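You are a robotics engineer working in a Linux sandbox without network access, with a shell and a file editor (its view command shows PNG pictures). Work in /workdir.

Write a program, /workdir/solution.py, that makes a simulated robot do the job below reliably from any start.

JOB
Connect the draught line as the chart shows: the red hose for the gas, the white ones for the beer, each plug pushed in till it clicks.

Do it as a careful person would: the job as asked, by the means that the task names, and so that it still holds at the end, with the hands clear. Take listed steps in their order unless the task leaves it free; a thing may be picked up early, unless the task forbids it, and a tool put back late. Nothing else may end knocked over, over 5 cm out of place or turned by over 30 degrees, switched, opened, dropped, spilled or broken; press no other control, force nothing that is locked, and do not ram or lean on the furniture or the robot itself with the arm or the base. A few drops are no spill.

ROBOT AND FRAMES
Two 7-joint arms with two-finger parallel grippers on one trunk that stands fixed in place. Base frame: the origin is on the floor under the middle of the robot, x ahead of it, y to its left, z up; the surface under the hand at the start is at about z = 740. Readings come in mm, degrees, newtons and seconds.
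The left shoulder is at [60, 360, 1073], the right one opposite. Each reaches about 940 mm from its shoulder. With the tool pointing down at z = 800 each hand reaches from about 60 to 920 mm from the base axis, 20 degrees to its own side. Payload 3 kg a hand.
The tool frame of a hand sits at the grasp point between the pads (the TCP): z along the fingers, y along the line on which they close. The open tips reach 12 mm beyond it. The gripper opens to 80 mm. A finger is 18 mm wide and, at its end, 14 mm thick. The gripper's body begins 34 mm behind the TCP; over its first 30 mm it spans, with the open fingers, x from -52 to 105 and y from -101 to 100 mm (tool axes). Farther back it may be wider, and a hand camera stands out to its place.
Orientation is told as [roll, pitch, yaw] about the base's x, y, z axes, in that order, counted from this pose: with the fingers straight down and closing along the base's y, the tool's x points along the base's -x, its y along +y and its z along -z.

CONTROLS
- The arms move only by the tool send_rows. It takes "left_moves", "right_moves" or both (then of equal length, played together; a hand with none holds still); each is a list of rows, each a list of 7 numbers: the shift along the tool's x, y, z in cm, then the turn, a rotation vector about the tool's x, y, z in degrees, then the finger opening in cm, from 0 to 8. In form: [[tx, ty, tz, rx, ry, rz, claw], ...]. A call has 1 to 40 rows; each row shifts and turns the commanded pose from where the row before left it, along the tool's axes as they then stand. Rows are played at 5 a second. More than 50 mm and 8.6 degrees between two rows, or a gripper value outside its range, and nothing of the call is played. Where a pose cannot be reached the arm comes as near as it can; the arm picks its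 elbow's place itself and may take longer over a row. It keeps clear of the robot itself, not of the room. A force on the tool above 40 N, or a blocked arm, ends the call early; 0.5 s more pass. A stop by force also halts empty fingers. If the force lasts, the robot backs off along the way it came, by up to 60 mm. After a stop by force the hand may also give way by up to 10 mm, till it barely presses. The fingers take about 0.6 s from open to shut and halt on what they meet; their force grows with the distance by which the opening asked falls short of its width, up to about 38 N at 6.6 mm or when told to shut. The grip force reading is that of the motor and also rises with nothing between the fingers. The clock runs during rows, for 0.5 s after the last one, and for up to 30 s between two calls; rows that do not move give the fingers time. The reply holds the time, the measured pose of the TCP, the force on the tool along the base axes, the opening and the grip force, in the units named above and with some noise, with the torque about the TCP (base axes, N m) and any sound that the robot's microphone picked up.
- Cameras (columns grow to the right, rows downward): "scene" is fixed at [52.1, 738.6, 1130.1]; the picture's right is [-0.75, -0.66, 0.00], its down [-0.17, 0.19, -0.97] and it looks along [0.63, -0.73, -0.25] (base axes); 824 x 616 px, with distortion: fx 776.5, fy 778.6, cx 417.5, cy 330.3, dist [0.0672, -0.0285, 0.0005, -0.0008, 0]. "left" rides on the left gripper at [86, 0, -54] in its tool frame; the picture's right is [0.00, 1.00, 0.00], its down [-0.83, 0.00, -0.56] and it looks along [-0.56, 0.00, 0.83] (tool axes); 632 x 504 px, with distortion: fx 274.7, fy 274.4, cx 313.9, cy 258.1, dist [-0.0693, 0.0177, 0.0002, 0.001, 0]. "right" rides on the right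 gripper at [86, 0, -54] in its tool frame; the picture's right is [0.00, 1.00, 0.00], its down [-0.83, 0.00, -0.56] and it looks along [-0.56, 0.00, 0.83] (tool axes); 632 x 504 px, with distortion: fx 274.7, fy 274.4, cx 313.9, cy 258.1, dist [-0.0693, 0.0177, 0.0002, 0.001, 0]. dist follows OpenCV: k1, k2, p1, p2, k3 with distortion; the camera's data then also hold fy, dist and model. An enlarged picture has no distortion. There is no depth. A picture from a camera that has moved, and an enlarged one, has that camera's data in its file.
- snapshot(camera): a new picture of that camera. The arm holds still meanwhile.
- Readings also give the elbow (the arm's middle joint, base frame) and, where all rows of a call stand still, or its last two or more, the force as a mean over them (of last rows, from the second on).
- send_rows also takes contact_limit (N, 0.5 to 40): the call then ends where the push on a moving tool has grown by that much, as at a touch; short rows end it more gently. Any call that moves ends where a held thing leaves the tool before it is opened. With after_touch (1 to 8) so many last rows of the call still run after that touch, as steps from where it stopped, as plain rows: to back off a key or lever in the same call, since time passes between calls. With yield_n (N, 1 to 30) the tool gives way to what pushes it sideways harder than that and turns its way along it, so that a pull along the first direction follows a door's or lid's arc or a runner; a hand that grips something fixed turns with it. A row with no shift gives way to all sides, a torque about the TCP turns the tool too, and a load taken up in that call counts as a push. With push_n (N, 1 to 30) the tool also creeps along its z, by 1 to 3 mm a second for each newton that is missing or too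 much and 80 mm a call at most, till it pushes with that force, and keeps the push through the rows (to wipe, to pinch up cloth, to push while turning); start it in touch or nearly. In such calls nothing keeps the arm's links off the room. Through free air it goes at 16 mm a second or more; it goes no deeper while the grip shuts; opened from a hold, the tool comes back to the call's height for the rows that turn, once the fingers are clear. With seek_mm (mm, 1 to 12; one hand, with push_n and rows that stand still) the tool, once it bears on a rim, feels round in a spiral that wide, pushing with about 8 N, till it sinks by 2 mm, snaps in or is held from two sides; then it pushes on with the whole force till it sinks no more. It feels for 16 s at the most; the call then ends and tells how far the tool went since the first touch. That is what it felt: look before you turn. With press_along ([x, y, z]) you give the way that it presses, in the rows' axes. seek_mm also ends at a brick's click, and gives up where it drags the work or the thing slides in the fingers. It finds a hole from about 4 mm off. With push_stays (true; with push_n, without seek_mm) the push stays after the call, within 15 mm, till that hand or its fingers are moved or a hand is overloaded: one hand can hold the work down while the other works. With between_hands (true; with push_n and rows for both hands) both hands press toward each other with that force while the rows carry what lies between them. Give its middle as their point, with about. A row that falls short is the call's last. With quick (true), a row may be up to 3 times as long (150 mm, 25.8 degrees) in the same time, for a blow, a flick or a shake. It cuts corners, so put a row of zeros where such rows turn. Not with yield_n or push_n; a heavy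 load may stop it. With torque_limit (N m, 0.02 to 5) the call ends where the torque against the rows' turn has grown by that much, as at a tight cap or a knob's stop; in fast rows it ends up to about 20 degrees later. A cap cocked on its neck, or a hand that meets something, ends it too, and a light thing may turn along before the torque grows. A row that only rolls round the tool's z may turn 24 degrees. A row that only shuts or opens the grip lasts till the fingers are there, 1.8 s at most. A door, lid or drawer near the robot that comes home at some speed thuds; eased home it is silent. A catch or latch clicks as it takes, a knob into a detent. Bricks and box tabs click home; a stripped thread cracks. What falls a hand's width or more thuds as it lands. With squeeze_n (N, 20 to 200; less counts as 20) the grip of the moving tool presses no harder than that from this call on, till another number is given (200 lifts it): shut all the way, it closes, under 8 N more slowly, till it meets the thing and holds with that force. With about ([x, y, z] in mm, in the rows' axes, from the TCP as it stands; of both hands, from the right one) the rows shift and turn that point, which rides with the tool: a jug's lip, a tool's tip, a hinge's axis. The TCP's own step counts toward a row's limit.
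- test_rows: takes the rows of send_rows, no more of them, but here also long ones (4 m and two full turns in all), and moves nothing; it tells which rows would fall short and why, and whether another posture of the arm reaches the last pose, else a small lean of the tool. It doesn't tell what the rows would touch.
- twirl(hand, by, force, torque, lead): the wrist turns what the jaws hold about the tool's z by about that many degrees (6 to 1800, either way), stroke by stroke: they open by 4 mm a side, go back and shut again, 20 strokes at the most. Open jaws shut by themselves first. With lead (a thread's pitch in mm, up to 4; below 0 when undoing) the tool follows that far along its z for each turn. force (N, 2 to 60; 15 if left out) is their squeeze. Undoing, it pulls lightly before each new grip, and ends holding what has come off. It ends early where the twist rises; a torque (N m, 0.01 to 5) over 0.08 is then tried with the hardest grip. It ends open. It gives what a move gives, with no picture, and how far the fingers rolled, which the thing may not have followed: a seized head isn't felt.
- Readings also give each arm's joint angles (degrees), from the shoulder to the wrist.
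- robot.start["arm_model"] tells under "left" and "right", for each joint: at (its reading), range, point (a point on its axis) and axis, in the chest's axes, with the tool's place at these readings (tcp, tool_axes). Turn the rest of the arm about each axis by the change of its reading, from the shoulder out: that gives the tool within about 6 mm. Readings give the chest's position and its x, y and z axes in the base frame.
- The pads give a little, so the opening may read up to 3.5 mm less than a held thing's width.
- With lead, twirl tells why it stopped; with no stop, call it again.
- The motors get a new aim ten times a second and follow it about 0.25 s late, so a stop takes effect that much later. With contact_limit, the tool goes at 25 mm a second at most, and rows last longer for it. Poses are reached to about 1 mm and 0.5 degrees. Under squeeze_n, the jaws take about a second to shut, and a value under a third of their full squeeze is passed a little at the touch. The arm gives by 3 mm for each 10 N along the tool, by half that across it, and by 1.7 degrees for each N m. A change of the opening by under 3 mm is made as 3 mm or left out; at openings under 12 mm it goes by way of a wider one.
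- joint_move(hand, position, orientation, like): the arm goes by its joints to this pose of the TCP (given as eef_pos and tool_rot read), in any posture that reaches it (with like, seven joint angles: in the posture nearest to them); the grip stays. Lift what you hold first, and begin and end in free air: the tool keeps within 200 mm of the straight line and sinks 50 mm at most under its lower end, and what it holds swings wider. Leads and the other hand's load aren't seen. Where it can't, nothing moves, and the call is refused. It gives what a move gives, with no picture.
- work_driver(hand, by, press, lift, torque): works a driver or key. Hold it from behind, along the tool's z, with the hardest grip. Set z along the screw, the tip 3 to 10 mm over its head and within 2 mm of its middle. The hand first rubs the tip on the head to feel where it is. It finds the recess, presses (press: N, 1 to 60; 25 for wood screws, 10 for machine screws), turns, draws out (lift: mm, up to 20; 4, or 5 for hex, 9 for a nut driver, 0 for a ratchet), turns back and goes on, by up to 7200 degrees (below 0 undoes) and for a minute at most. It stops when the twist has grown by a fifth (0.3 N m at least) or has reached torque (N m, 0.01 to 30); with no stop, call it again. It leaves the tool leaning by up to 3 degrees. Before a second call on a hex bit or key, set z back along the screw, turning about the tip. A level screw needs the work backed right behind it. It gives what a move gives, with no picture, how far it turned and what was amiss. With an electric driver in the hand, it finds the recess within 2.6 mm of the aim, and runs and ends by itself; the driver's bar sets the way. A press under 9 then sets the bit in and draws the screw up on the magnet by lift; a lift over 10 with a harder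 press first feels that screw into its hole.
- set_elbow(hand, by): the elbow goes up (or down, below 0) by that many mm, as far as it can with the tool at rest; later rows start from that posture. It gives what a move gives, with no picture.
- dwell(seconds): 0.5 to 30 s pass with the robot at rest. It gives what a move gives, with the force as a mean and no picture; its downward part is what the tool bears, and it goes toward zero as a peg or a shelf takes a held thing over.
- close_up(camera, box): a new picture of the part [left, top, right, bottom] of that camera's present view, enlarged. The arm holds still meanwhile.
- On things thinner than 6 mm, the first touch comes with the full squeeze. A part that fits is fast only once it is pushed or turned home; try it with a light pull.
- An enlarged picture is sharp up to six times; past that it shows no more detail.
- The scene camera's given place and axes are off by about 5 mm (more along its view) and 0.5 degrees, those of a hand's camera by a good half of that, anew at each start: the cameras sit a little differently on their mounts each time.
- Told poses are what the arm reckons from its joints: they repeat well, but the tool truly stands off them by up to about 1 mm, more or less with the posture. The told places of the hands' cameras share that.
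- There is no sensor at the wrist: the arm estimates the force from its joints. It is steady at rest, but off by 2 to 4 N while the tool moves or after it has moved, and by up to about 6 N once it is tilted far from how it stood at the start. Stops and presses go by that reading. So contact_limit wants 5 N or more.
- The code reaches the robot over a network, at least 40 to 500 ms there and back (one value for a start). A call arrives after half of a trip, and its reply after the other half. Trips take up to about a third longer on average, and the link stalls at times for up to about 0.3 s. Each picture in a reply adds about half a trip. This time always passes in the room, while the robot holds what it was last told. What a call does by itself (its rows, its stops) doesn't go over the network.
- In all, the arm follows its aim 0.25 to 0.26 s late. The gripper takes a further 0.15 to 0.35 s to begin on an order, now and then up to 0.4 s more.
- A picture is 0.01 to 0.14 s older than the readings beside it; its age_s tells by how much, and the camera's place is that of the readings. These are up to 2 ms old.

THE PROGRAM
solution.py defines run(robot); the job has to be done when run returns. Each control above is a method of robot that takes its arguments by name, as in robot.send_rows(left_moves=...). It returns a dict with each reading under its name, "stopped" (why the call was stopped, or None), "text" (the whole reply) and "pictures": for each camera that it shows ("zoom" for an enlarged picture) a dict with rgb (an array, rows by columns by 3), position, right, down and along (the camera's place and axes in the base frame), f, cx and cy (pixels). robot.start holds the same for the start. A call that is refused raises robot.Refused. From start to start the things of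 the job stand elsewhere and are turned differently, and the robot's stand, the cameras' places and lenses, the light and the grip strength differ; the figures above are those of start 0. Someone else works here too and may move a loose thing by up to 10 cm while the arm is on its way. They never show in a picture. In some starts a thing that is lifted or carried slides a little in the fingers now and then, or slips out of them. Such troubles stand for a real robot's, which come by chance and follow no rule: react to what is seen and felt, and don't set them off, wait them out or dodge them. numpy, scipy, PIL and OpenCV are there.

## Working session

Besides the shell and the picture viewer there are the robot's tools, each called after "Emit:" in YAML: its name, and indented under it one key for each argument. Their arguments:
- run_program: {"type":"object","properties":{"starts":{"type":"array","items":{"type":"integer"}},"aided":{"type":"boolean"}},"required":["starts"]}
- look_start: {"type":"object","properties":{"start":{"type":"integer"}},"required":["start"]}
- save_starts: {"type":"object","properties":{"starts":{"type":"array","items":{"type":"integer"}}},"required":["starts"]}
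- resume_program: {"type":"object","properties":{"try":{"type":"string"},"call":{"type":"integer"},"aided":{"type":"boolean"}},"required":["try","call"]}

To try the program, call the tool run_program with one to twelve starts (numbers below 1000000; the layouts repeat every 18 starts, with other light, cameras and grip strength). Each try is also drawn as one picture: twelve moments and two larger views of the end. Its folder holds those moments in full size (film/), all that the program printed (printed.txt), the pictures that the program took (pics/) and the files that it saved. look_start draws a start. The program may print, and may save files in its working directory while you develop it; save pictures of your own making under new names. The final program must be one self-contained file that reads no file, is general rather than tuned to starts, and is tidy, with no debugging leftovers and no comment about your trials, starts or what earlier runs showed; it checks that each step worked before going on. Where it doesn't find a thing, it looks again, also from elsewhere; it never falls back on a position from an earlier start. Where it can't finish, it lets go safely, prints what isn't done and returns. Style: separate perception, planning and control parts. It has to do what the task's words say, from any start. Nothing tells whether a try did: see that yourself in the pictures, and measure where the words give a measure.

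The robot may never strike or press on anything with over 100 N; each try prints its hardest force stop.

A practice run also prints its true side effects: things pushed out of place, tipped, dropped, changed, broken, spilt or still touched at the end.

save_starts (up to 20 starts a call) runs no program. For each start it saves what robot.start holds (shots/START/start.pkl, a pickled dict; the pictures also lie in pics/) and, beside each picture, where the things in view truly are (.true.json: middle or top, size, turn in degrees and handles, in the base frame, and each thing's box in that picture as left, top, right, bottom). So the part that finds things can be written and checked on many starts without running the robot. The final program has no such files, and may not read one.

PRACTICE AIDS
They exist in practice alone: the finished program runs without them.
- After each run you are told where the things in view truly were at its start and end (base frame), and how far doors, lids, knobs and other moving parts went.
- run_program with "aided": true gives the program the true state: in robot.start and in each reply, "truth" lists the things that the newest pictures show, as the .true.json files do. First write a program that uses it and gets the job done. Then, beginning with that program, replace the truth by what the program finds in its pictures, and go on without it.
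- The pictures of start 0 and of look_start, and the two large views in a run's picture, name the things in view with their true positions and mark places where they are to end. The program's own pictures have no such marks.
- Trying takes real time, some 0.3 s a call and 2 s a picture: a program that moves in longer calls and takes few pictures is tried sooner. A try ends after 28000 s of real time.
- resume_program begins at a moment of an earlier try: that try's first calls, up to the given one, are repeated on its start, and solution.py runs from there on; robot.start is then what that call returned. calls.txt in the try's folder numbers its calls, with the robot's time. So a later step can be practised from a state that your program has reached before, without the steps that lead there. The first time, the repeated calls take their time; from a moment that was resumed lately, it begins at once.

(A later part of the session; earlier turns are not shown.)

Emit:
run_program:
  starts: [275,276,277,278,279,280,281,282,283,284,285,286]

```text
start 275: the program ran to its end; ended at 750 s after 325 calls; force stops 0; side effects: none; picture: runs/078_start275/film.png
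truly, at the start (base frame, mm): red hose middle [718.0, 320.0, 744.0]; hose plug middle [655.0, 202.0, 748.0], turned -13.0 degrees; hose plug middle [708.0, 186.0, 748.0], turned -13.0 degrees; white hose middle [557.0, 283.0, 744.0]; hose plug middle [547.0, 149.0, 748.0], turned 11.0 degrees; hose plug middle [603.0, 156.0, 748.0], turned 12.0 degrees; white hose middle [670.0, -151.0, 746.0]; hose plug middle [693.0, -15.0, 749.0], turned -169.0 degrees; hose plug middle [765.0, -53.0, 748.0], turned 137.0 degrees; white hose middle [634.0, -71.0, 744.0]; hose plug middle [564.0, 47.0, 748.0], turned 22.0 degrees; hose plug middle [633.0, 64.0, 748.0], turned 18.0 degrees; notched divider middle [615.0, 495.0, 780.0], turned 0.0 degrees; stubby bottle middle [747.0, 507.0, 824.0], turned -15.0 degrees; thumb nut middle [562.0, 580.0, 747.0], turned -90.0 degrees; locking peg middle [617.0, 596.0, 749.0], turned -90.0 degrees
truly, at the end (base frame, mm): red hose middle [651.0, 351.0, 770.0]; hose plug middle [779.0, 299.0, 792.0], turned -90.0 degrees; hose plug middle [779.0, 400.0, 792.0], turned -91.0 degrees; white hose middle [669.0, 113.0, 774.0]; hose plug middle [779.0, -26.0, 792.0], turned -68.0 degrees; hose plug middle [779.0, 251.0, 792.0], turned -104.0 degrees; white hose middle [665.0, -48.0, 768.0]; hose plug middle [779.0, 73.0, 792.0], turned 143.0 degrees; hose plug middle [779.0, -170.0, 792.0], turned -82.0 degrees; white hose middle [660.0, 32.0, 769.0]; hose plug middle [779.0, 137.0, 792.0], turned -124.0 degrees; hose plug middle [779.0, -74.0, 792.0], turned -105.0 degrees; notched divider middle [615.0, 495.0, 780.0], turned 0.0 degrees; thumb nut middle [562.0, 580.0, 747.0], turned -90.0 degrees
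Trying anew: the plug does not click
All four lines are connected.

start 276: the program ran to its end; ended at 1065 s after 438 calls; force stops 1, the hardest at 40 N; side effects: none; picture: runs/078_start276/film.png
truly, at the start (base frame, mm): red hose middle [481.0, 192.0, 744.0]; hose plug middle [532.0, 68.0, 748.0], turned 38.0 degrees; hose plug middle [578.0, 100.0, 748.0], turned 39.0 degrees; white hose middle [477.0, 340.0, 745.0]; hose plug middle [469.0, 219.0, 748.0], turned -92.0 degrees; hose plug middle [534.0, 215.0, 748.0], turned -6.0 degrees; white hose middle [604.0, -114.0, 744.0]; hose plug middle [550.0, -4.0, 748.0], turned 35.0 degrees; hose plug middle [599.0, 24.0, 748.0], turned 37.0 degrees; white hose middle [439.0, -168.0, 744.0]; hose plug middle [383.0, -45.0, 748.0], turned 16.0 degrees; hose plug middle [438.0, -34.0, 748.0], turned 16.0 degrees; notched divider middle [465.0, 445.0, 780.0], turned 0.0 degrees; stubby bottle middle [597.0, 457.0, 824.0], turned -15.0 degrees; stubby bottle middle [683.0, 457.0, 824.0], turned -65.0 degrees; stubby bottle middle [597.0, 543.0, 824.0], turned -40.0 degrees
truly, at the end (base frame, mm): red hose middle [501.0, 302.0, 771.0]; hose plug middle [629.0, 249.0, 792.0], turned -90.0 degrees; hose plug middle [629.0, 350.0, 792.0], turned -89.0 degrees; white hose middle [520.0, 56.0, 774.0]; hose plug middle [629.0, -75.0, 792.0], turned -94.0 degrees; hose plug middle [629.0, 201.0, 792.0], turned -32.0 degrees; white hose middle [516.0, -88.0, 768.0]; hose plug middle [629.0, 23.0, 792.0], turned 90.0 degrees; hose plug middle [629.0, -220.0, 792.0], turned 88.0 degrees; white hose middle [510.0, -17.0, 769.0]; hose plug middle [629.0, 87.0, 792.0], turned -80.0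 degrees; hose plug middle [629.0, -124.0, 792.0], turned -77.0 degrees; notched divider middle [465.0, 445.0, 780.0], turned 0.0 degrees; thumb nut middle [412.0, 530.0, 747.0], turned -90.0 degrees; locking peg middle [467.0, 546.0, 749.0], turned -90.0 degrees; stubby bottle middle [597.0, 457.0, 824.0], turned -15.0 degrees
Trying anew: the fingers met something
All four lines are connected.

start 277: the program ran to its end; ended at 657 s after 314 calls; force stops 1, the hardest at 40 N; side effects: none; picture: runs/078_start277/film.png
truly, at the start (base frame, mm): red hose middle [679.0, 256.0, 744.0]; hose plug middle [653.0, 124.0, 748.0], turned 4.0 degrees; hose plug middle [709.0, 125.0, 748.0], turned 4.0 degrees; white hose middle [488.0, 384.0, 744.0]; hose plug middle [513.0, 252.0, 748.0], turned 27.0 degrees; hose plug middle [565.0, 273.0, 748.0], turned 27.0 degrees; white hose middle [598.0, -89.0, 747.0]; hose plug middle [624.0, 42.0, 749.0], turned -157.0 degrees; hose plug middle [667.0, 25.0, 748.0], turned 158.0 degrees; white hose middle [543.0, -95.0, 744.0]; hose plug middle [518.0, 37.0, 748.0], turned 7.0 degrees; hose plug middle [561.0, 35.0, 748.0], turned 12.0 degrees; notched divider middle [565.0, 495.0, 780.0], turned 0.0 degrees; thumb nut middle [512.0, 580.0, 747.0], turned -90.0 degrees; stubby bottle middle [697.0, 507.0, 824.0], turned -15.0 degrees; locking peg middle [567.0, 596.0, 749.0], turned -90.0 degrees
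truly, at the end (base frame, mm): red hose middle [601.0, 351.0, 770.0]; hose plug middle [729.0, 299.0, 792.0], turned -90.0 degrees; hose plug middle [729.0, 400.0, 792.0], turned -89.0 degrees; white hose middle [619.0, 113.0, 773.0]; hose plug middle [729.0, -26.0, 792.0], turned -113.0 degrees; hose plug middle [729.0, 251.0, 792.0], turned 90.0 degrees; white hose middle [615.0, -48.0, 768.0]; hose plug middle [729.0, 73.0, 792.0], turned 43.0 degrees; hose plug middle [729.0, -170.0, 792.0], turned -113.0 degrees; white hose middle [610.0, 32.0, 768.0]; hose plug middle [729.0, 137.0, 792.0], turned -61.0 degrees; hose plug middle [729.0, -74.0, 792.0], turned -14.0 degrees; notched divider middle [565.0, 495.0, 780.0], turned 0.0 degrees; thumb nut middle [512.0, 580.0, 747.0], turned -90.0 degrees; thumb nut middle [512.0, 635.0, 747.0], turned -90.0 degrees; locking peg middle [567.0, 596.0, 749.0], turned -90.0 degrees
Trying anew: the hose has caught on something or slipped
Trying anew: the hose has caught on something or slipped
All four lines are connected.

start 278: the program ran to its end; ended at 911 s after 389 calls; force stops 2, the hardest at 44 N; side effects: none; picture: runs/078_start278/film.png
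truly, at the start (base frame, mm): red hose middle [601.0, 175.0, 744.0]; hose plug middle [621.0, 43.0, 748.0], turned 24.0 degrees; hose plug middle [673.0, 62.0, 748.0], turned 24.0 degrees; white hose middle [490.0, 173.0, 744.0]; hose plug middle [500.0, 39.0, 748.0], turned 20.0 degrees; hose plug middle [554.0, 54.0, 748.0], turned 20.0 degrees; white hose middle [672.0, -203.0, 744.0]; hose plug middle [655.0, -69.0, 748.0], turned -1.0 degrees; hose plug middle [711.0, -74.0, 748.0], turned -1.0 degrees; white hose middle [577.0, -169.0, 744.0]; hose plug middle [550.0, -37.0, 748.0], turned 4.0 degrees; hose plug middle [606.0, -38.0, 748.0], turned 3.0 degrees; stubby bottle middle [697.0, 357.0, 824.0], turned -15.0 degrees; notched divider middle [565.0, 345.0, 780.0], turned 0.0 degrees; stubby bottle middle [783.0, 357.0, 824.0], turned -65.0 degrees; stubby bottle middle [697.0, 443.0, 824.0], turned -40.0 degrees
truly, at the end (base frame, mm): red hose middle [601.0, 201.0, 770.0]; hose plug middle [729.0, 149.0, 792.0], turned -92.0 degrees; hose plug middle [729.0, 250.0, 792.0], turned -90.0 degrees; white hose middle [619.0, -37.0, 774.0]; hose plug middle [729.0, -176.0, 792.0], turned -88.0 degrees; hose plug middle [729.0, 101.0, 792.0], turned 173.0 degrees; white hose middle [615.0, -198.0, 768.0]; hose plug middle [729.0, -77.0, 792.0], turned 58.0 degrees; hose plug middle [729.0, -320.0, 792.0], turned -3.0 degrees; white hose middle [610.0, -118.0, 769.0]; hose plug middle [729.0, -13.0, 792.0], turned -8.0 degrees; hose plug middle [729.0, -224.0, 792.0], turned -77.0 degrees; thumb nut middle [512.0, 485.0, 747.0], turned -90.0 degrees; thumb nut middle [512.0, 430.0, 747.0], turned -90.0 degrees; notched divider middle [565.0, 345.0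, 780.0], turned 0.0 degrees; locking peg middle [567.0, 446.0, 749.0], turned -90.0 degrees
Trying anew: the plug has moved
Trying anew: the hose has caught on something or slipped
All four lines are connected.

start 279: the program ran to its end; ended at 799 s after 334 calls; force stops 0; side effects: none; picture: runs/078_start279/film.png
truly, at the start (base frame, mm): red hose middle [713.0, 257.0, 744.0]; hose plug middle [669.0, 131.0, 748.0], turned -4.0 degrees; hose plug middle [725.0, 124.0, 748.0], turned -4.0 degrees; white hose middle [549.0, 247.0, 744.0]; hose plug middle [563.0, 113.0, 748.0], turned 22.0 degrees; hose plug middle [616.0, 131.0, 748.0], turned 22.0 degrees; white hose middle [760.0, -205.0, 744.0]; hose plug middle [718.0, -98.0, 748.0], turned 41.0 degrees; hose plug middle [763.0, -66.0, 748.0], turned 39.0 degrees; white hose middle [566.0, -158.0, 744.0]; hose plug middle [556.0, -24.0, 748.0], turned -4.0 degrees; hose plug middle [611.0, -32.0, 748.0], turned -4.0 degrees; stubby bottle middle [747.0, 407.0, 824.0], turned -15.0 degrees; notched divider middle [615.0, 395.0, 780.0], turned 0.0 degrees; stubby bottle middle [833.0, 407.0, 824.0], turned -65.0 degrees; stubby bottle middle [747.0, 493.0, 824.0], turned -40.0 degrees
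truly, at the end (base frame, mm): red hose middle [651.0, 250.0, 770.0]; hose plug middle [779.0, 199.0, 792.0], turned -91.0 degrees; hose plug middle [779.0, 300.0, 792.0], turned -89.0 degrees; white hose middle [669.0, 13.0, 774.0]; hose plug middle [779.0, -126.0, 792.0], turned -96.0 degrees; hose plug middle [779.0, 151.0, 792.0], turned 84.0 degrees; white hose middle [668.0, -131.0, 768.0]; hose plug middle [779.0, -27.0, 791.0], turned 80.0 degrees; hose plug middle [779.0, -270.0, 792.0], turned 87.0 degrees; white hose middle [660.0, -68.0, 768.0]; hose plug middle [779.0, 37.0, 792.0], turned 10.0 degrees; hose plug middle [779.0, -174.0, 792.0], turned 71.0 degrees; thumb nut middle [562.0, 480.0, 747.0], turned -90.0 degrees; thumb nut middle [562.0, 535.0, 747.0], turned -90.0 degrees; notched divider middle [615.0, 395.0, 780.0], turned 0.0 degrees
All four lines are connected.

start 280: the program ran to its end; ended at 664 s after 289 calls; force stops 0; side effects: none; picture: runs/078_start280/film.png
truly, at the start (base frame, mm): red hose middle [722.0, 279.0, 744.0]; hose plug middle [672.0, 154.0, 748.0], turned -6.0 degrees; hose plug middle [728.0, 145.0, 748.0], turned -6.0 degrees; white hose middle [600.0, 247.0, 744.0]; hose plug middle [542.0, 125.0, 748.0], turned -10.0 degrees; hose plug middle [596.0, 112.0, 748.0], turned -9.0 degrees; white hose middle [685.0, -181.0, 747.0]; hose plug middle [724.0, -52.0, 749.0], turned -40.0 degrees; hose plug middle [766.0, -77.0, 749.0], turned -53.0 degrees; white hose middle [684.0, -136.0, 746.0]; hose plug middle [576.0, -55.0, 749.0], turned -49.0 degrees; hose plug middle [623.0, -16.0, 748.0], turned 49.0 degrees; notched divider middle [615.0, 445.0, 780.0], turned 0.0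 degrees; stubby bottle middle [747.0, 457.0, 824.0], turned -15.0 degrees; thumb nut middle [562.0, 530.0, 747.0], turned -90.0 degrees; locking peg middle [617.0, 546.0, 749.0], turned -90.0 degrees
truly, at the end (base frame, mm): red hose middle [651.0, 301.0, 771.0]; hose plug middle [779.0, 249.0, 792.0], turned -90.0 degrees; hose plug middle [779.0, 350.0, 792.0], turned -89.0 degrees; white hose middle [669.0, 63.0, 773.0]; hose plug middle [779.0, -76.0, 792.0], turned -81.0 degrees; hose plug middle [779.0, 201.0, 792.0], turned -110.0 degrees; white hose middle [665.0, -99.0, 768.0]; hose plug middle [779.0, 23.0, 792.0], turned -8.0 degrees; hose plug middle [779.0, -220.0, 792.0], turned -68.0 degrees; white hose middle [660.0, -18.0, 768.0]; hose plug middle [779.0, 87.0, 792.0], turned -5.0 degrees; hose plug middle [779.0, -124.0, 792.0], turned -94.0 degrees; notched divider middle [615.0, 445.0, 780.0], turned 0.0 degrees; thumb nut middle [562.0, 585.0, 747.0], turned -90.0 degrees
All four lines are connected.

start 281: the program ran to its end; ended at 1027 s after 405 calls; force stops 0; side effects: none; picture: runs/078_start281/film.png
truly, at the start (base frame, mm): red hose middle [664.0, 126.0, 751.0]; hose plug middle [654.0, -8.0, 748.0], turned 14.0 degrees; hose plug middle [709.0, 0.0, 748.0], turned 21.0 degrees; white hose middle [680.0, 252.0, 744.0]; hose plug middle [575.0, 169.0, 748.0], turned -36.0 degrees; hose plug middle [617.0, 133.0, 748.0], turned -28.0 degrees; white hose middle [684.0, -228.0, 744.0]; hose plug middle [660.0, -99.0, 748.0], turned 3.0 degrees; hose plug middle [707.0, -94.0, 748.0], turned 6.0 degrees; white hose middle [583.0, -285.0, 745.0]; hose plug middle [549.0, -166.0, 751.0], turned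 -62.0 degrees; hose plug middle [581.0, -153.0, 748.0], turned 168.0 degrees; notched divider middle [615.0, 345.0, 780.0], turned 0.0 degrees; thumb nut middle [562.0, 430.0, 747.0], turned -90.0 degrees; stubby bottle middle [751.0, 366.0, 824.0], turned -17.0 degrees; locking peg middle [617.0, 446.0, 749.0], turned -90.0 degrees
truly, at the end (base frame, mm): red hose middle [651.0, 201.0, 772.0]; hose plug middle [779.0, 149.0, 792.0], turned -91.0 degrees; hose plug middle [779.0, 250.0, 792.0], turned -90.0 degrees; white hose middle [660.0, -118.0, 769.0]; hose plug middle [779.0, -224.0, 792.0], turned -149.0 degrees; hose plug middle [779.0, -13.0, 792.0], turned 92.0 degrees; white hose middle [665.0, -198.0, 768.0]; hose plug middle [779.0, -77.0, 792.0], turned 16.0 degrees; hose plug middle [779.0, -320.0, 792.0], turned 73.0 degrees; white hose middle [670.0, -39.0, 778.0]; hose plug middle [779.0, -176.0, 792.0], turned -90.0 degrees; hose plug middle [779.0, 101.0, 792.0], turned -98.0 degrees; thumb nut middle [562.0, 485.0, 747.0], turned -90.0 degrees; thumb nut middle [562.0, 430.0, 747.0], turned -90.0 degrees
All four lines are connected.

start 282: the program ran to its end; ended at 743 s after 303 calls; force stops 0; side effects: none; picture: runs/078_start282/film.png
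truly, at the start (base frame, mm): red hose middle [613.0, 337.0, 744.0]; hose plug middle [614.0, 202.0, 748.0], turned 18.0 degrees; hose plug middle [668.0, 214.0, 748.0], turned 17.0 degrees; white hose middle [567.0, 252.0, 744.0]; hose plug middle [538.0, 136.0, 748.0], turned -19.0 degrees; hose plug middle [590.0, 115.0, 748.0], turned 0.0 degrees; white hose middle [629.0, -99.0, 744.0]; hose plug middle [640.0, 35.0, 748.0], turned -13.0 degrees; hose plug middle [693.0, 19.0, 748.0], turned -13.0 degrees; white hose middle [499.0, -82.0, 744.0]; hose plug middle [476.0, 50.0, 748.0], turned 2.0 degrees; hose plug middle [532.0, 48.0, 748.0], turned 1.0 degrees; stubby bottle middle [697.0, 457.0, 824.0], turned -15.0 degrees; notched divider middle [565.0, 445.0, 780.0], turned 0.0 degrees; stubby bottle middle [783.0, 457.0, 824.0], turned -65.0 degrees; stubby bottle middle [697.0, 543.0, 824.0], turned -40.0 degrees
truly, at the end (base frame, mm): red hose middle [601.0, 301.0, 771.0]; hose plug middle [729.0, 249.0, 792.0], turned -90.0 degrees; hose plug middle [729.0, 350.0, 792.0], turned -89.0 degrees; white hose middle [621.0, 54.0, 775.0]; hose plug middle [729.0, -76.0, 792.0], turned 90.0 degrees; hose plug middle [729.0, 201.0, 792.0], turned 88.0 degrees; white hose middle [615.0, -98.0, 768.0]; hose plug middle [729.0, 23.0, 792.0], turned -87.0 degrees; hose plug middle [729.0, -220.0, 792.0], turned -74.0 degrees; white hose middle [610.0, -18.0, 768.0]; hose plug middle [729.0, 87.0, 792.0], turned -74.0 degrees; hose plug middle [729.0, -124.0, 792.0], turned -91.0 degrees; notched divider middle [565.0, 445.0, 780.0], turned 0.0 degrees; locking peg middle [567.0, 546.0, 749.0], turned -90.0 degrees
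All four lines are connected.

start 283: the program ran to its end; ended at 711 s after 314 calls; force stops 0; side effects: none; picture: runs/078_start283/film.png
truly, at the start (base frame, mm): red hose middle [653.0, 100.0, 744.0]; hose plug middle [678.0, -33.0, 748.0], turned 25.0 degrees; hose plug middle [730.0, -10.0, 748.0], turned 27.0 degrees; white hose middle [554.0, 217.0, 744.0]; hose plug middle [561.0, 81.0, 748.0], turned 20.0 degrees; hose plug middle [597.0, 95.0, 748.0], turned -12.0 degrees; white hose middle [727.0, -294.0, 744.0]; hose plug middle [704.0, -161.0, 748.0], turned 1.0 degrees; hose plug middle [760.0, -164.0, 748.0], turned 1.0 degrees; white hose middle [555.0, -276.0, 744.0]; hose plug middle [556.0, -142.0, 748.0], turned -8.0 degrees; hose plug middle [610.0, -154.0, 748.0], turned -9.0 degrees; stubby bottle middle [747.0, 357.0, 824.0], turned -15.0 degrees; notched divider middle [615.0, 345.0, 780.0], turned 0.0 degrees; stubby bottle middle [833.0, 357.0, 824.0], turned -65.0 degrees; stubby bottle middle [747.0, 443.0, 824.0], turned -40.0 degrees
truly, at the end (base frame, mm): red hose middle [651.0, 200.0, 770.0]; hose plug middle [779.0, 149.0, 792.0], turned -91.0 degrees; hose plug middle [779.0, 250.0, 792.0], turned -89.0 degrees; white hose middle [668.0, -38.0, 775.0]; hose plug middle [779.0, -176.0, 792.0], turned 52.0 degrees; hose plug middle [779.0, 101.0, 792.0], turned 84.0 degrees; white hose middle [664.0, -198.0, 772.0]; hose plug middle [779.0, -77.0, 792.0], turned -77.0 degrees; hose plug middle [779.0, -320.0, 792.0], turned -15.0 degrees; white hose middle [660.0, -118.0, 768.0]; hose plug middle [779.0, -13.0, 792.0], turned 60.0 degrees; hose plug middle [779.0, -224.0, 792.0],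 turned 106.0 degrees; thumb nut middle [562.0, 485.0, 747.0], turned -90.0 degrees; thumb nut middle [562.0, 430.0, 747.0], turned -90.0 degrees
All four lines are connected.

start 284: the program ran to its end; ended at 716 s after 320 calls; force stops 0; side effects: none; picture: runs/078_start284/film.png
truly, at the start (base frame, mm): red hose middle [696.0, 418.0, 744.0]; hose plug middle [688.0, 302.0, 748.0], turned 15.0 degrees; hose plug middle [743.0, 306.0, 748.0], turned 5.0 degrees; white hose middle [638.0, 315.0, 748.0]; hose plug middle [563.0, 206.0, 748.0], turned -24.0 degrees; hose plug middle [613.0, 181.0, 748.0], turned -7.0 degrees; white hose middle [706.0, 23.0, 748.0]; hose plug middle [660.0, 148.0, 748.0], turned 27.0 degrees; hose plug middle [715.0, 156.0, 748.0], turned 127.0 degrees; white hose middle [643.0, -144.0, 744.0]; hose plug middle [636.0, -10.0, 748.0], turned -5.0 degrees; hose plug middle [691.0, -19.0, 748.0], turned 12.0 degrees; notched divider middle [615.0, 495.0, 780.0], turned 0.0 degrees; stubby bottle middle [747.0, 507.0, 824.0], turned -15.0 degrees; thumb nut middle [562.0, 580.0, 747.0], turned -90.0 degrees
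truly, at the end (base frame, mm): red hose middle [664.0, 340.0, 770.0]; hose plug middle [780.0, 299.0, 792.0], turned -84.0 degrees; hose plug middle [779.0, 400.0, 792.0], turned -90.0 degrees; white hose middle [669.0, 111.0, 775.0]; hose plug middle [779.0, -26.0, 792.0], turned -97.0 degrees; hose plug middle [779.0, 251.0, 792.0], turned 95.0 degrees; white hose middle [659.0, 33.0, 769.0]; hose plug middle [779.0, 137.0, 792.0], turned -87.0 degrees; hose plug middle [779.0, -74.0, 792.0], turned -86.0 degrees; white hose middle [665.0, -48.0, 768.0]; hose plug middle [779.0, 73.0, 792.0], turned -85.0 degrees; hose plug middle [779.0, -170.0, 792.0], turned -50.0 degrees; notched divider middle [615.0, 495.0, 780.0], turned 0.0 degrees; thumb nut middle [562.0, 580.0, 747.0], turned -90.0 degrees
All four lines are connected.

start 285: the program ran to its end; ended at 896 s after 362 calls; force stops 0; side effects: none; picture: runs/078_start285/film.png
truly, at the start (base frame, mm): red hose middle [647.0, 281.0, 744.0]; hose plug middle [660.0, 148.0, 748.0], turned 20.0 degrees; hose plug middle [713.0, 164.0, 748.0], turned 21.0 degrees; white hose middle [596.0, 352.0, 747.0]; hose plug middle [553.0, 231.0, 748.0], turned 171.0 degrees; hose plug middle [609.0, 225.0, 748.0], turned -14.0 degrees; white hose middle [729.0, -200.0, 744.0]; hose plug middle [702.0, -66.0, 748.0], turned 8.0 degrees; hose plug middle [763.0, -72.0, 748.0], turned 3.0 degrees; white hose middle [615.0, -176.0, 744.0]; hose plug middle [564.0, -52.0, 748.0], turned 14.0 degrees; hose plug middle [620.0, -42.0, 748.0], turned 14.0 degrees; notched divider middle [615.0, 445.0, 780.0], turned 0.0 degrees; thumb nut middle [562.0, 530.0, 747.0], turned -90.0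 degrees
truly, at the end (base frame, mm): red hose middle [651.0, 303.0, 772.0]; hose plug middle [779.0, 249.0, 792.0], turned -90.0 degrees; hose plug middle [779.0, 350.0, 792.0], turned -90.0 degrees; white hose middle [668.0, 63.0, 776.0]; hose plug middle [779.0, -76.0, 792.0], turned -88.0 degrees; hose plug middle [779.0, 201.0, 792.0], turned -118.0 degrees; white hose middle [665.0, -98.0, 768.0]; hose plug middle [779.0, 23.0, 792.0], turned 53.0 degrees; hose plug middle [779.0, -220.0, 792.0], turned -40.0 degrees; white hose middle [660.0, -18.0, 769.0]; hose plug middle [779.0, 87.0, 792.0], turned 69.0 degrees; hose plug middle [779.0, -124.0, 792.0], turned 88.0 degrees; notched divider middle [615.0, 445.0, 780.0], turned 0.0 degrees
All four lines are connected.

start 286: the program ran to its end; ended at 923 s after 366 calls; force stops 1, the hardest at 40 N; side effects: none; picture: runs/078_start286/film.png
truly, at the start (base frame, mm): red hose middle [754.0, 225.0, 744.0]; hose plug middle [701.0, 113.0, 748.0], turned -24.0 degrees; hose plug middle [750.0, 87.0, 748.0], turned -17.0 degrees; white hose middle [607.0, 156.0, 744.0]; hose plug middle [565.0, 28.0, 748.0], turned -3.0 degrees; hose plug middle [621.0, 22.0, 748.0], turned -2.0 degrees; white hose middle [744.0, -126.0, 744.0]; hose plug middle [690.0, -6.0, 748.0], turned 23.0 degrees; hose plug middle [743.0, 10.0, 748.0], turned 24.0 degrees; white hose middle [565.0, -197.0, 744.0]; hose plug middle [577.0, -64.0, 748.0], turned -13.0 degrees; hose plug middle [631.0, -81.0, 748.0], turned -14.0 degrees; notched divider middle [615.0, 395.0, 780.0], turned 0.0 degrees; stubby bottle middle [747.0, 407.0, 824.0], turned -15.0 degrees; thumb nut middle [562.0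, 480.0, 747.0], turned -90.0 degrees; locking peg middle [617.0, 496.0, 749.0], turned -90.0 degrees
truly, at the end (base frame, mm): red hose middle [655.0, 228.0, 768.0]; hose plug middle [779.0, 199.0, 792.0], turned -92.0 degrees; hose plug middle [779.0, 300.0, 792.0], turned -90.0 degrees; white hose middle [669.0, 13.0, 775.0]; hose plug middle [779.0, -126.0, 792.0], turned -76.0 degrees; hose plug middle [779.0, 151.0, 792.0], turned 149.0 degrees; white hose middle [664.0, -145.0, 772.0]; hose plug middle [779.0, -27.0, 792.0], turned -41.0 degrees; hose plug middle [779.0, -270.0, 792.0], turned 80.0 degrees; white hose middle [660.0, -67.0, 768.0]; hose plug middle [779.0, 37.0, 792.0], turned 44.0 degrees; hose plug middle [779.0, -174.0, 792.0], turned -61.0 degrees; thumb nut middle [562.0, 480.0, 747.0], turned -90.0 degrees; thumb nut middle [562.0, 535.0, 747.0], turned -90.0 degrees; notched divider middle [615.0, 395.0, 780.0], turned 0.0 degrees
Trying anew: the hose has caught on something or slipped
All four lines are connected.
```

View /workdir/runs/078_start284/film.png

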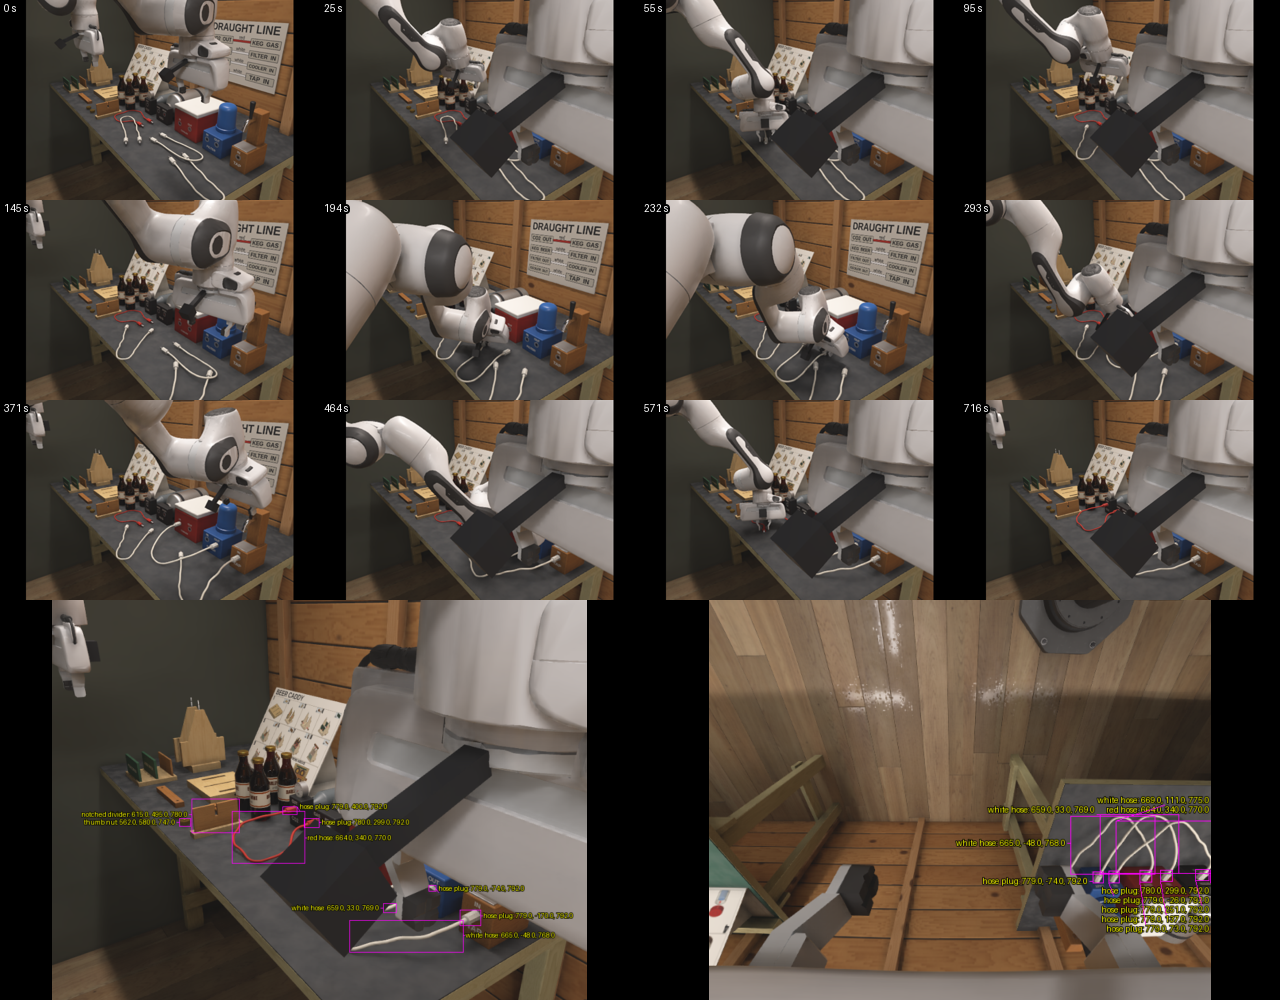

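View /workdir/runs/078_start286/film.png

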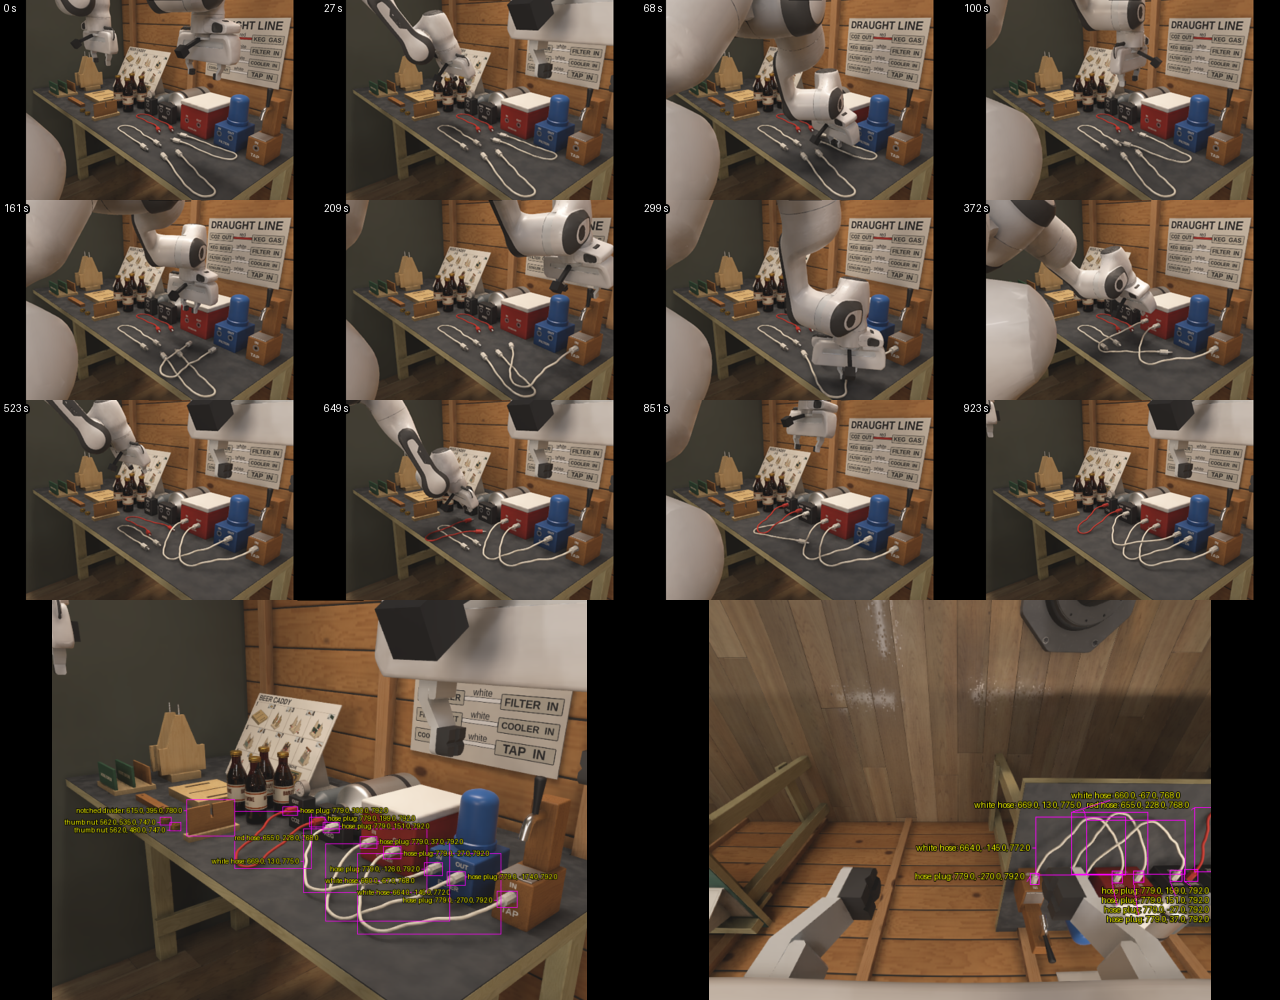

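```bash
cd /workdir && cat parts/00_head.py parts/50_job.py
```

```text
"""Connect the draught line as the chart on the wall shows.

Perception finds the sockets, the plugs and the run of each hose with the hand cameras.
Planning picks the next plug to push in, or a hose to pull clear, with a model of the hand
and of a hose that slides on the bench. Control carries that out and checks it.
Lengths are in mm and angles in degrees, in the base frame, unless said otherwise.
"""
import copy
import itertools
import re
from collections import Counter
from dataclasses import dataclass, field, replace

import cv2
import numpy as np
from scipy import ndimage, optimize
from scipy.spatial import cKDTree
from scipy.spatial.transform import Rotation

CHART = (("red", "CO2 OUT", "KEG GAS"),
         ("white", "KEG BEER", "FILTER IN"),
         ("white", "FILTER OUT", "COOLER IN"),
         ("white", "COOLER OUT", "TAP IN"))
# An appliance is known by its colour and its number of sockets; they are named left to right.
PORTS = {("black", 1): ("CO2 OUT",),
         ("black", 2): ("KEG GAS", "KEG BEER"),
         ("red", 2): ("COOLER IN", "COOLER OUT"),
         ("blue", 2): ("FILTER IN", "FILTER OUT"),
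         ("wood", 1): ("TAP IN",)}
COLOUR_OF = {port: colour for colour, *ports in CHART for port in ports}
MATE_OF = {a: b for _, *ports in CHART for a, b in (ports, ports[::-1])}

BENCH_Z = 740.0
RING_RADII = (7.6, 11.0)    # the grey ring round a socket
# A plug is measured along its axis from the middle of its eight-sided body.
PLUG_HALF = 13.0            # half the body's length
PLUG_RADIUS = 8.3
PLUG_TIP = 29.0             # end of the metal stem
STEM_RADIUS = 4.0
PLUG_TAIL = 24.0            # end of the collar, where the hose begins
HOSE_RADIUS = 3.0
HOSE_LENGTH = 434.0         # from collar to collar
DROOP = 250.0               # length of hose that hangs clear of the bench behind a socket

X, Y, Z = np.eye(3)
FINGERS_DOWN = np.diag([-1.0, 1.0, -1.0])


class Trouble(Exception):
    """A step did not work out."""


def ramp(value, low, high):
    return np.clip((value - low) / (high - low), 0.0, 1.0)


def heading(yaw):
    """Level unit vector(s) for a yaw."""
    a = np.radians(yaw)
    return np.stack([np.cos(a), np.sin(a), np.zeros_like(a)], axis=-1)


def yaw_of(v):
    return np.degrees(np.arctan2(v[..., 1], v[..., 0]))


def wrap(angle):
    return (angle + 180.0) % 360.0 - 180.0


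def hand_axes(yaw, tilt=0.0, roll=0.0):
    """Tool axes with the fingers tilted toward `yaw` and rolled about that direction."""
    angles = np.stack(np.broadcast_arrays(yaw, roll, np.negative(tilt)), axis=-1)
    turn = Rotation.from_euler("ZXY", angles.reshape(-1, 3), degrees=True).as_matrix()
    return turn.reshape(angles.shape + (3,)) @ FINGERS_DOWN


def angle_between(axes, other):
    return np.degrees(Rotation.from_matrix(axes.T @ other).magnitude())


def arc_lengths(points):
    return np.r_[0.0, np.cumsum(np.linalg.norm(np.diff(points, axis=0), axis=1))]


def along_curve(points, at):
    """The points of a polyline at the given arc lengths."""
    s = arc_lengths(points)
    return np.stack([np.interp(at, s, c) for c in points.T], axis=-1)



# ---------------------------------------------------------------------------------------------
# The job
# ---------------------------------------------------------------------------------------------

# Views of the sockets, as for the right hand: offset along the row, distance, yaw, tilt, roll.
SOCKET_VIEWS = ((-20, 270, 0, 25, 0), (-50, 260, -30, 22, 0), (110, 260, 0, 28, 0),
                (80, 280, 35, 22, 0), (100, 280, 0, 12, 22), (0, 280, 0, 12, -22))
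ROW_LENGTH = 340.0          # roughly, from the filter to the middle of the other half of the row
SURVEY_TILT = -8.0
SURVEY_OFFSETS = (0, 70, -70, 130, -130)    # tried in turn while no move is found
MOST_MOVES = 60


class Job:
    def __init__(self, robot):
        self.hands = {side: Hand(robot, side) for side in ("left", "right")}
        self.hand = self.hands["right"]
        self.random = np.random.default_rng(0)
        self.sockets = {}       # as each arm reckons them
        self.entered = set()    # the ports to which a plug has been brought
        self.unsure = set()     # those of them in which it may not be home
        self.presses = Counter()
        self.scene = None
        self.viewpoints = list(SURVEY_OFFSETS)
        self.failed = []        # the grips that came to nothing
        self.spent = Counter()  # the moves toward each line since the last click
        # An odd picture can also leave a fit with nothing to work on.
        self.setbacks = Trouble, robot.Refused, ValueError, IndexError

    def use(self, side):
        """Make that hand the working one; the other gets out of its way."""
        self.hands["left" if side == "right" else "right"].park()
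        self.hand = self.hands[side]
        self.hand.rise()
        return self.hand

    def find_sockets(self):
        for x, y in ((450, -150), (520, -60), (420, -260), (450, -150)):
            try:
                hand = self.use("right")
                hand.jump(np.array([x, y, BENCH_Z + 340.0]), FINGERS_DOWN, 0.0)
                rough = find_filter(hand.look())
                if rough is None:
                    raise Trouble("the filter is not in view")
                views = {side: self.view_sockets(side, rough) for side in ("right", "left")}
                self.sockets, mounts = measure_sockets(views, {s: h.mount for s, h in self.hands.items()}, rough[0])
            except self.setbacks as trouble:
                print("Looking again:", trouble)
            else:
                for side, hand in self.hands.items():
                    hand.mount = mounts[side]
                return
        raise Trouble("the sockets were not found")

    def view_sockets(self, side, rough):
        hand, views = self.use(side), []
        sign = hand.arm.sign
        for offset, distance, yaw, tilt, roll in SOCKET_VIEWS:
            target = np.array([rough[0], rough[1] + ROW_LENGTH * (side == "left") + sign * offset, BENCH_Z + 50])
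            sight = hand_axes(sign * yaw, tilt, sign * roll) @ [-0.45, 0.0, 0.893]
            hand.place_camera(target - distance * sight, sign * yaw, tilt, sign * roll)
            views.append(hand.look())
        return views

    def look_down(self, eye):
        """Put the working hand's camera at `eye`, or the other's if that is a stretch for it."""
        axes = hand_axes(0.0, SURVEY_TILT)

        def effort(side):
            strain = self.hands[side].arm.strain(eye - axes @ CAMERA_MOUNT[:3], axes, 0.0)
            return max(strain, 0.9), side != self.hand.side

        hand = self.use(min(self.hands, key=effort))
        hand.place_camera(eye, 0.0, SURVEY_TILT)
        return hand

    def survey(self, aside):
        """Look down on the bench, from so far `aside` of its middle, and trace the hoses."""
        places = np.array(list(self.sockets["right"].values()))
        face_x, middle = places[:, 0].mean(), (places[:, 1].min() + places[:, 1].max()) / 2
        hand = self.look_down(np.array([face_x - 215, middle + aside, BENCH_Z + 420]))
        sockets = self.sockets[hand.side]
        tiles = [hand.look(np.c_[grid((face_x - 340, face_x + 45), middle + np.array(ys)), np.full(4, BENCH_Z)])
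                 for ys in ((-385, 12), (-12, 390))]
        bench = BenchMap(tiles, face_x, (middle - 395, middle + 395))
        area = self.scene.area if self.scene else bench.free_area()
        seated = [seated_end(port, sockets[port]) for port in sorted(self.entered)]
        seated = [end for end in seated if bench.holds_plug(end, COLOUR_OF[end.port])]
        hoses = []
        for colour in ("red", "white"):
            ends = [end for end in seated if COLOUR_OF[end.port] == colour] + find_plugs(bench, colour, seated, area)
            hoses += trace_hoses(bench, colour, ends, area, self.scene.hoses if self.scene else [])
        note_crossings(bench, hoses)
        self.scene = Scene(sockets, area, hoses, tuple(end.port for end in seated), find_strays(bench, hoses, area))

    def missing(self):
        """The lines of the chart that the last look does not show as connected."""
        if self.scene is None:
            return [ports for _, *ports in CHART]
        astray = {port for hose in self.scene.hoses for port in hose.ports
                  if hose.certainty > 10 and len(hose.ports) == 2 and MATE_OF[port] not in hose.ports}
        return [ports for _, *ports in CHART if not set(ports) <= set(self.scene.taken) - astray]

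    def carry_out(self, move):
        grip = move.grip
        hand = self.use(grip.side)
        try:
            (place, axes), plug = aim(hand, self.scene, move)
            route = pick_route(hand, self.scene, move, (place, axes))
            lower(hand, place, axes)
            if grip.kind != RAKE:
                take_hold(hand, grip)
            seat = seat_of(hand, grip, plug) if grip.kind == INSERT else None
            try:
                carry(hand, self.scene, move, route)
                if grip.kind == INSERT:
                    self.entered.add(grip.port)
                    self.unsure.add(grip.port)
                    plug_in(hand, self.sockets[grip.side][grip.port], grip, *seat)
                    self.unsure.remove(grip.port)
            except Trouble:
                carry_back(hand, route)
                raise
        finally:
            let_go(hand, grip)

    def advance(self):
        """Choose the next move and carry it out."""
        arms = {side: hand.arm for side, hand in self.hands.items()}
        move = choose_move(self.scene, arms, self.failed, self.spent, self.random)
        if move is None:
            raise Trouble("no way to go on is in sight")
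        self.viewpoints = list(SURVEY_OFFSETS)
        self.spent[move.line] += 1
        self.failed.append(move.grip)
        self.carry_out(move)
        self.failed.pop()
        if move.grip.kind == INSERT:
            self.spent.clear()

    def plug_to_press(self):
        """A port whose plug may not be home and can be gripped, or None. A tug puts them all in doubt."""
        for hand in self.hands.values():
            if hand.tugged:
                self.unsure |= self.entered
            hand.tugged = False
        return next((port for port in self.scene.taken
                     if port in self.unsure and self.presses[port] < 3 and regrip_pose(self.scene, port)), None)

    def press_home(self, port):
        self.viewpoints = list(SURVEY_OFFSETS)
        self.presses[port] += 1
        place, axes = regrip_pose(self.scene, port)
        hand = self.use("left" if place[1] > 0 else "right")
        press_again(hand, place + self.sockets[hand.side][port] - self.scene.sockets[port], axes)
        self.unsure.remove(port)

    def connect(self):
        for _ in range(MOST_MOVES):
            try:
                self.survey(aside=self.viewpoints.pop(0))
                port = self.plug_to_press()
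                if port:
                    self.press_home(port)
                elif self.missing():
                    self.advance()
                else:
                    return
            except self.setbacks as trouble:
                print("Trying anew:", trouble)
            if not self.viewpoints:
                return

    def finish(self):
        for hand in self.hands.values():
            try:
                hand.park()
            except self.setbacks as trouble:
                print("A hand is not parked:", trouble)

    def report(self):
        missing = self.missing()
        for _, *ports in CHART:
            if ports in missing:
                print("Not done: {} to {}".format(*ports))
            elif self.unsure & set(ports):
                print("Connected, but a plug may not be all the way home: {} to {}".format(*ports))
        if not missing:
            print("All four lines are connected.")


def run(robot):
    job = Job(robot)
    try:
        job.find_sockets()
        job.connect()
    except Trouble as trouble:
        print("Giving up:", trouble)
    job.finish()
    job.report()
```

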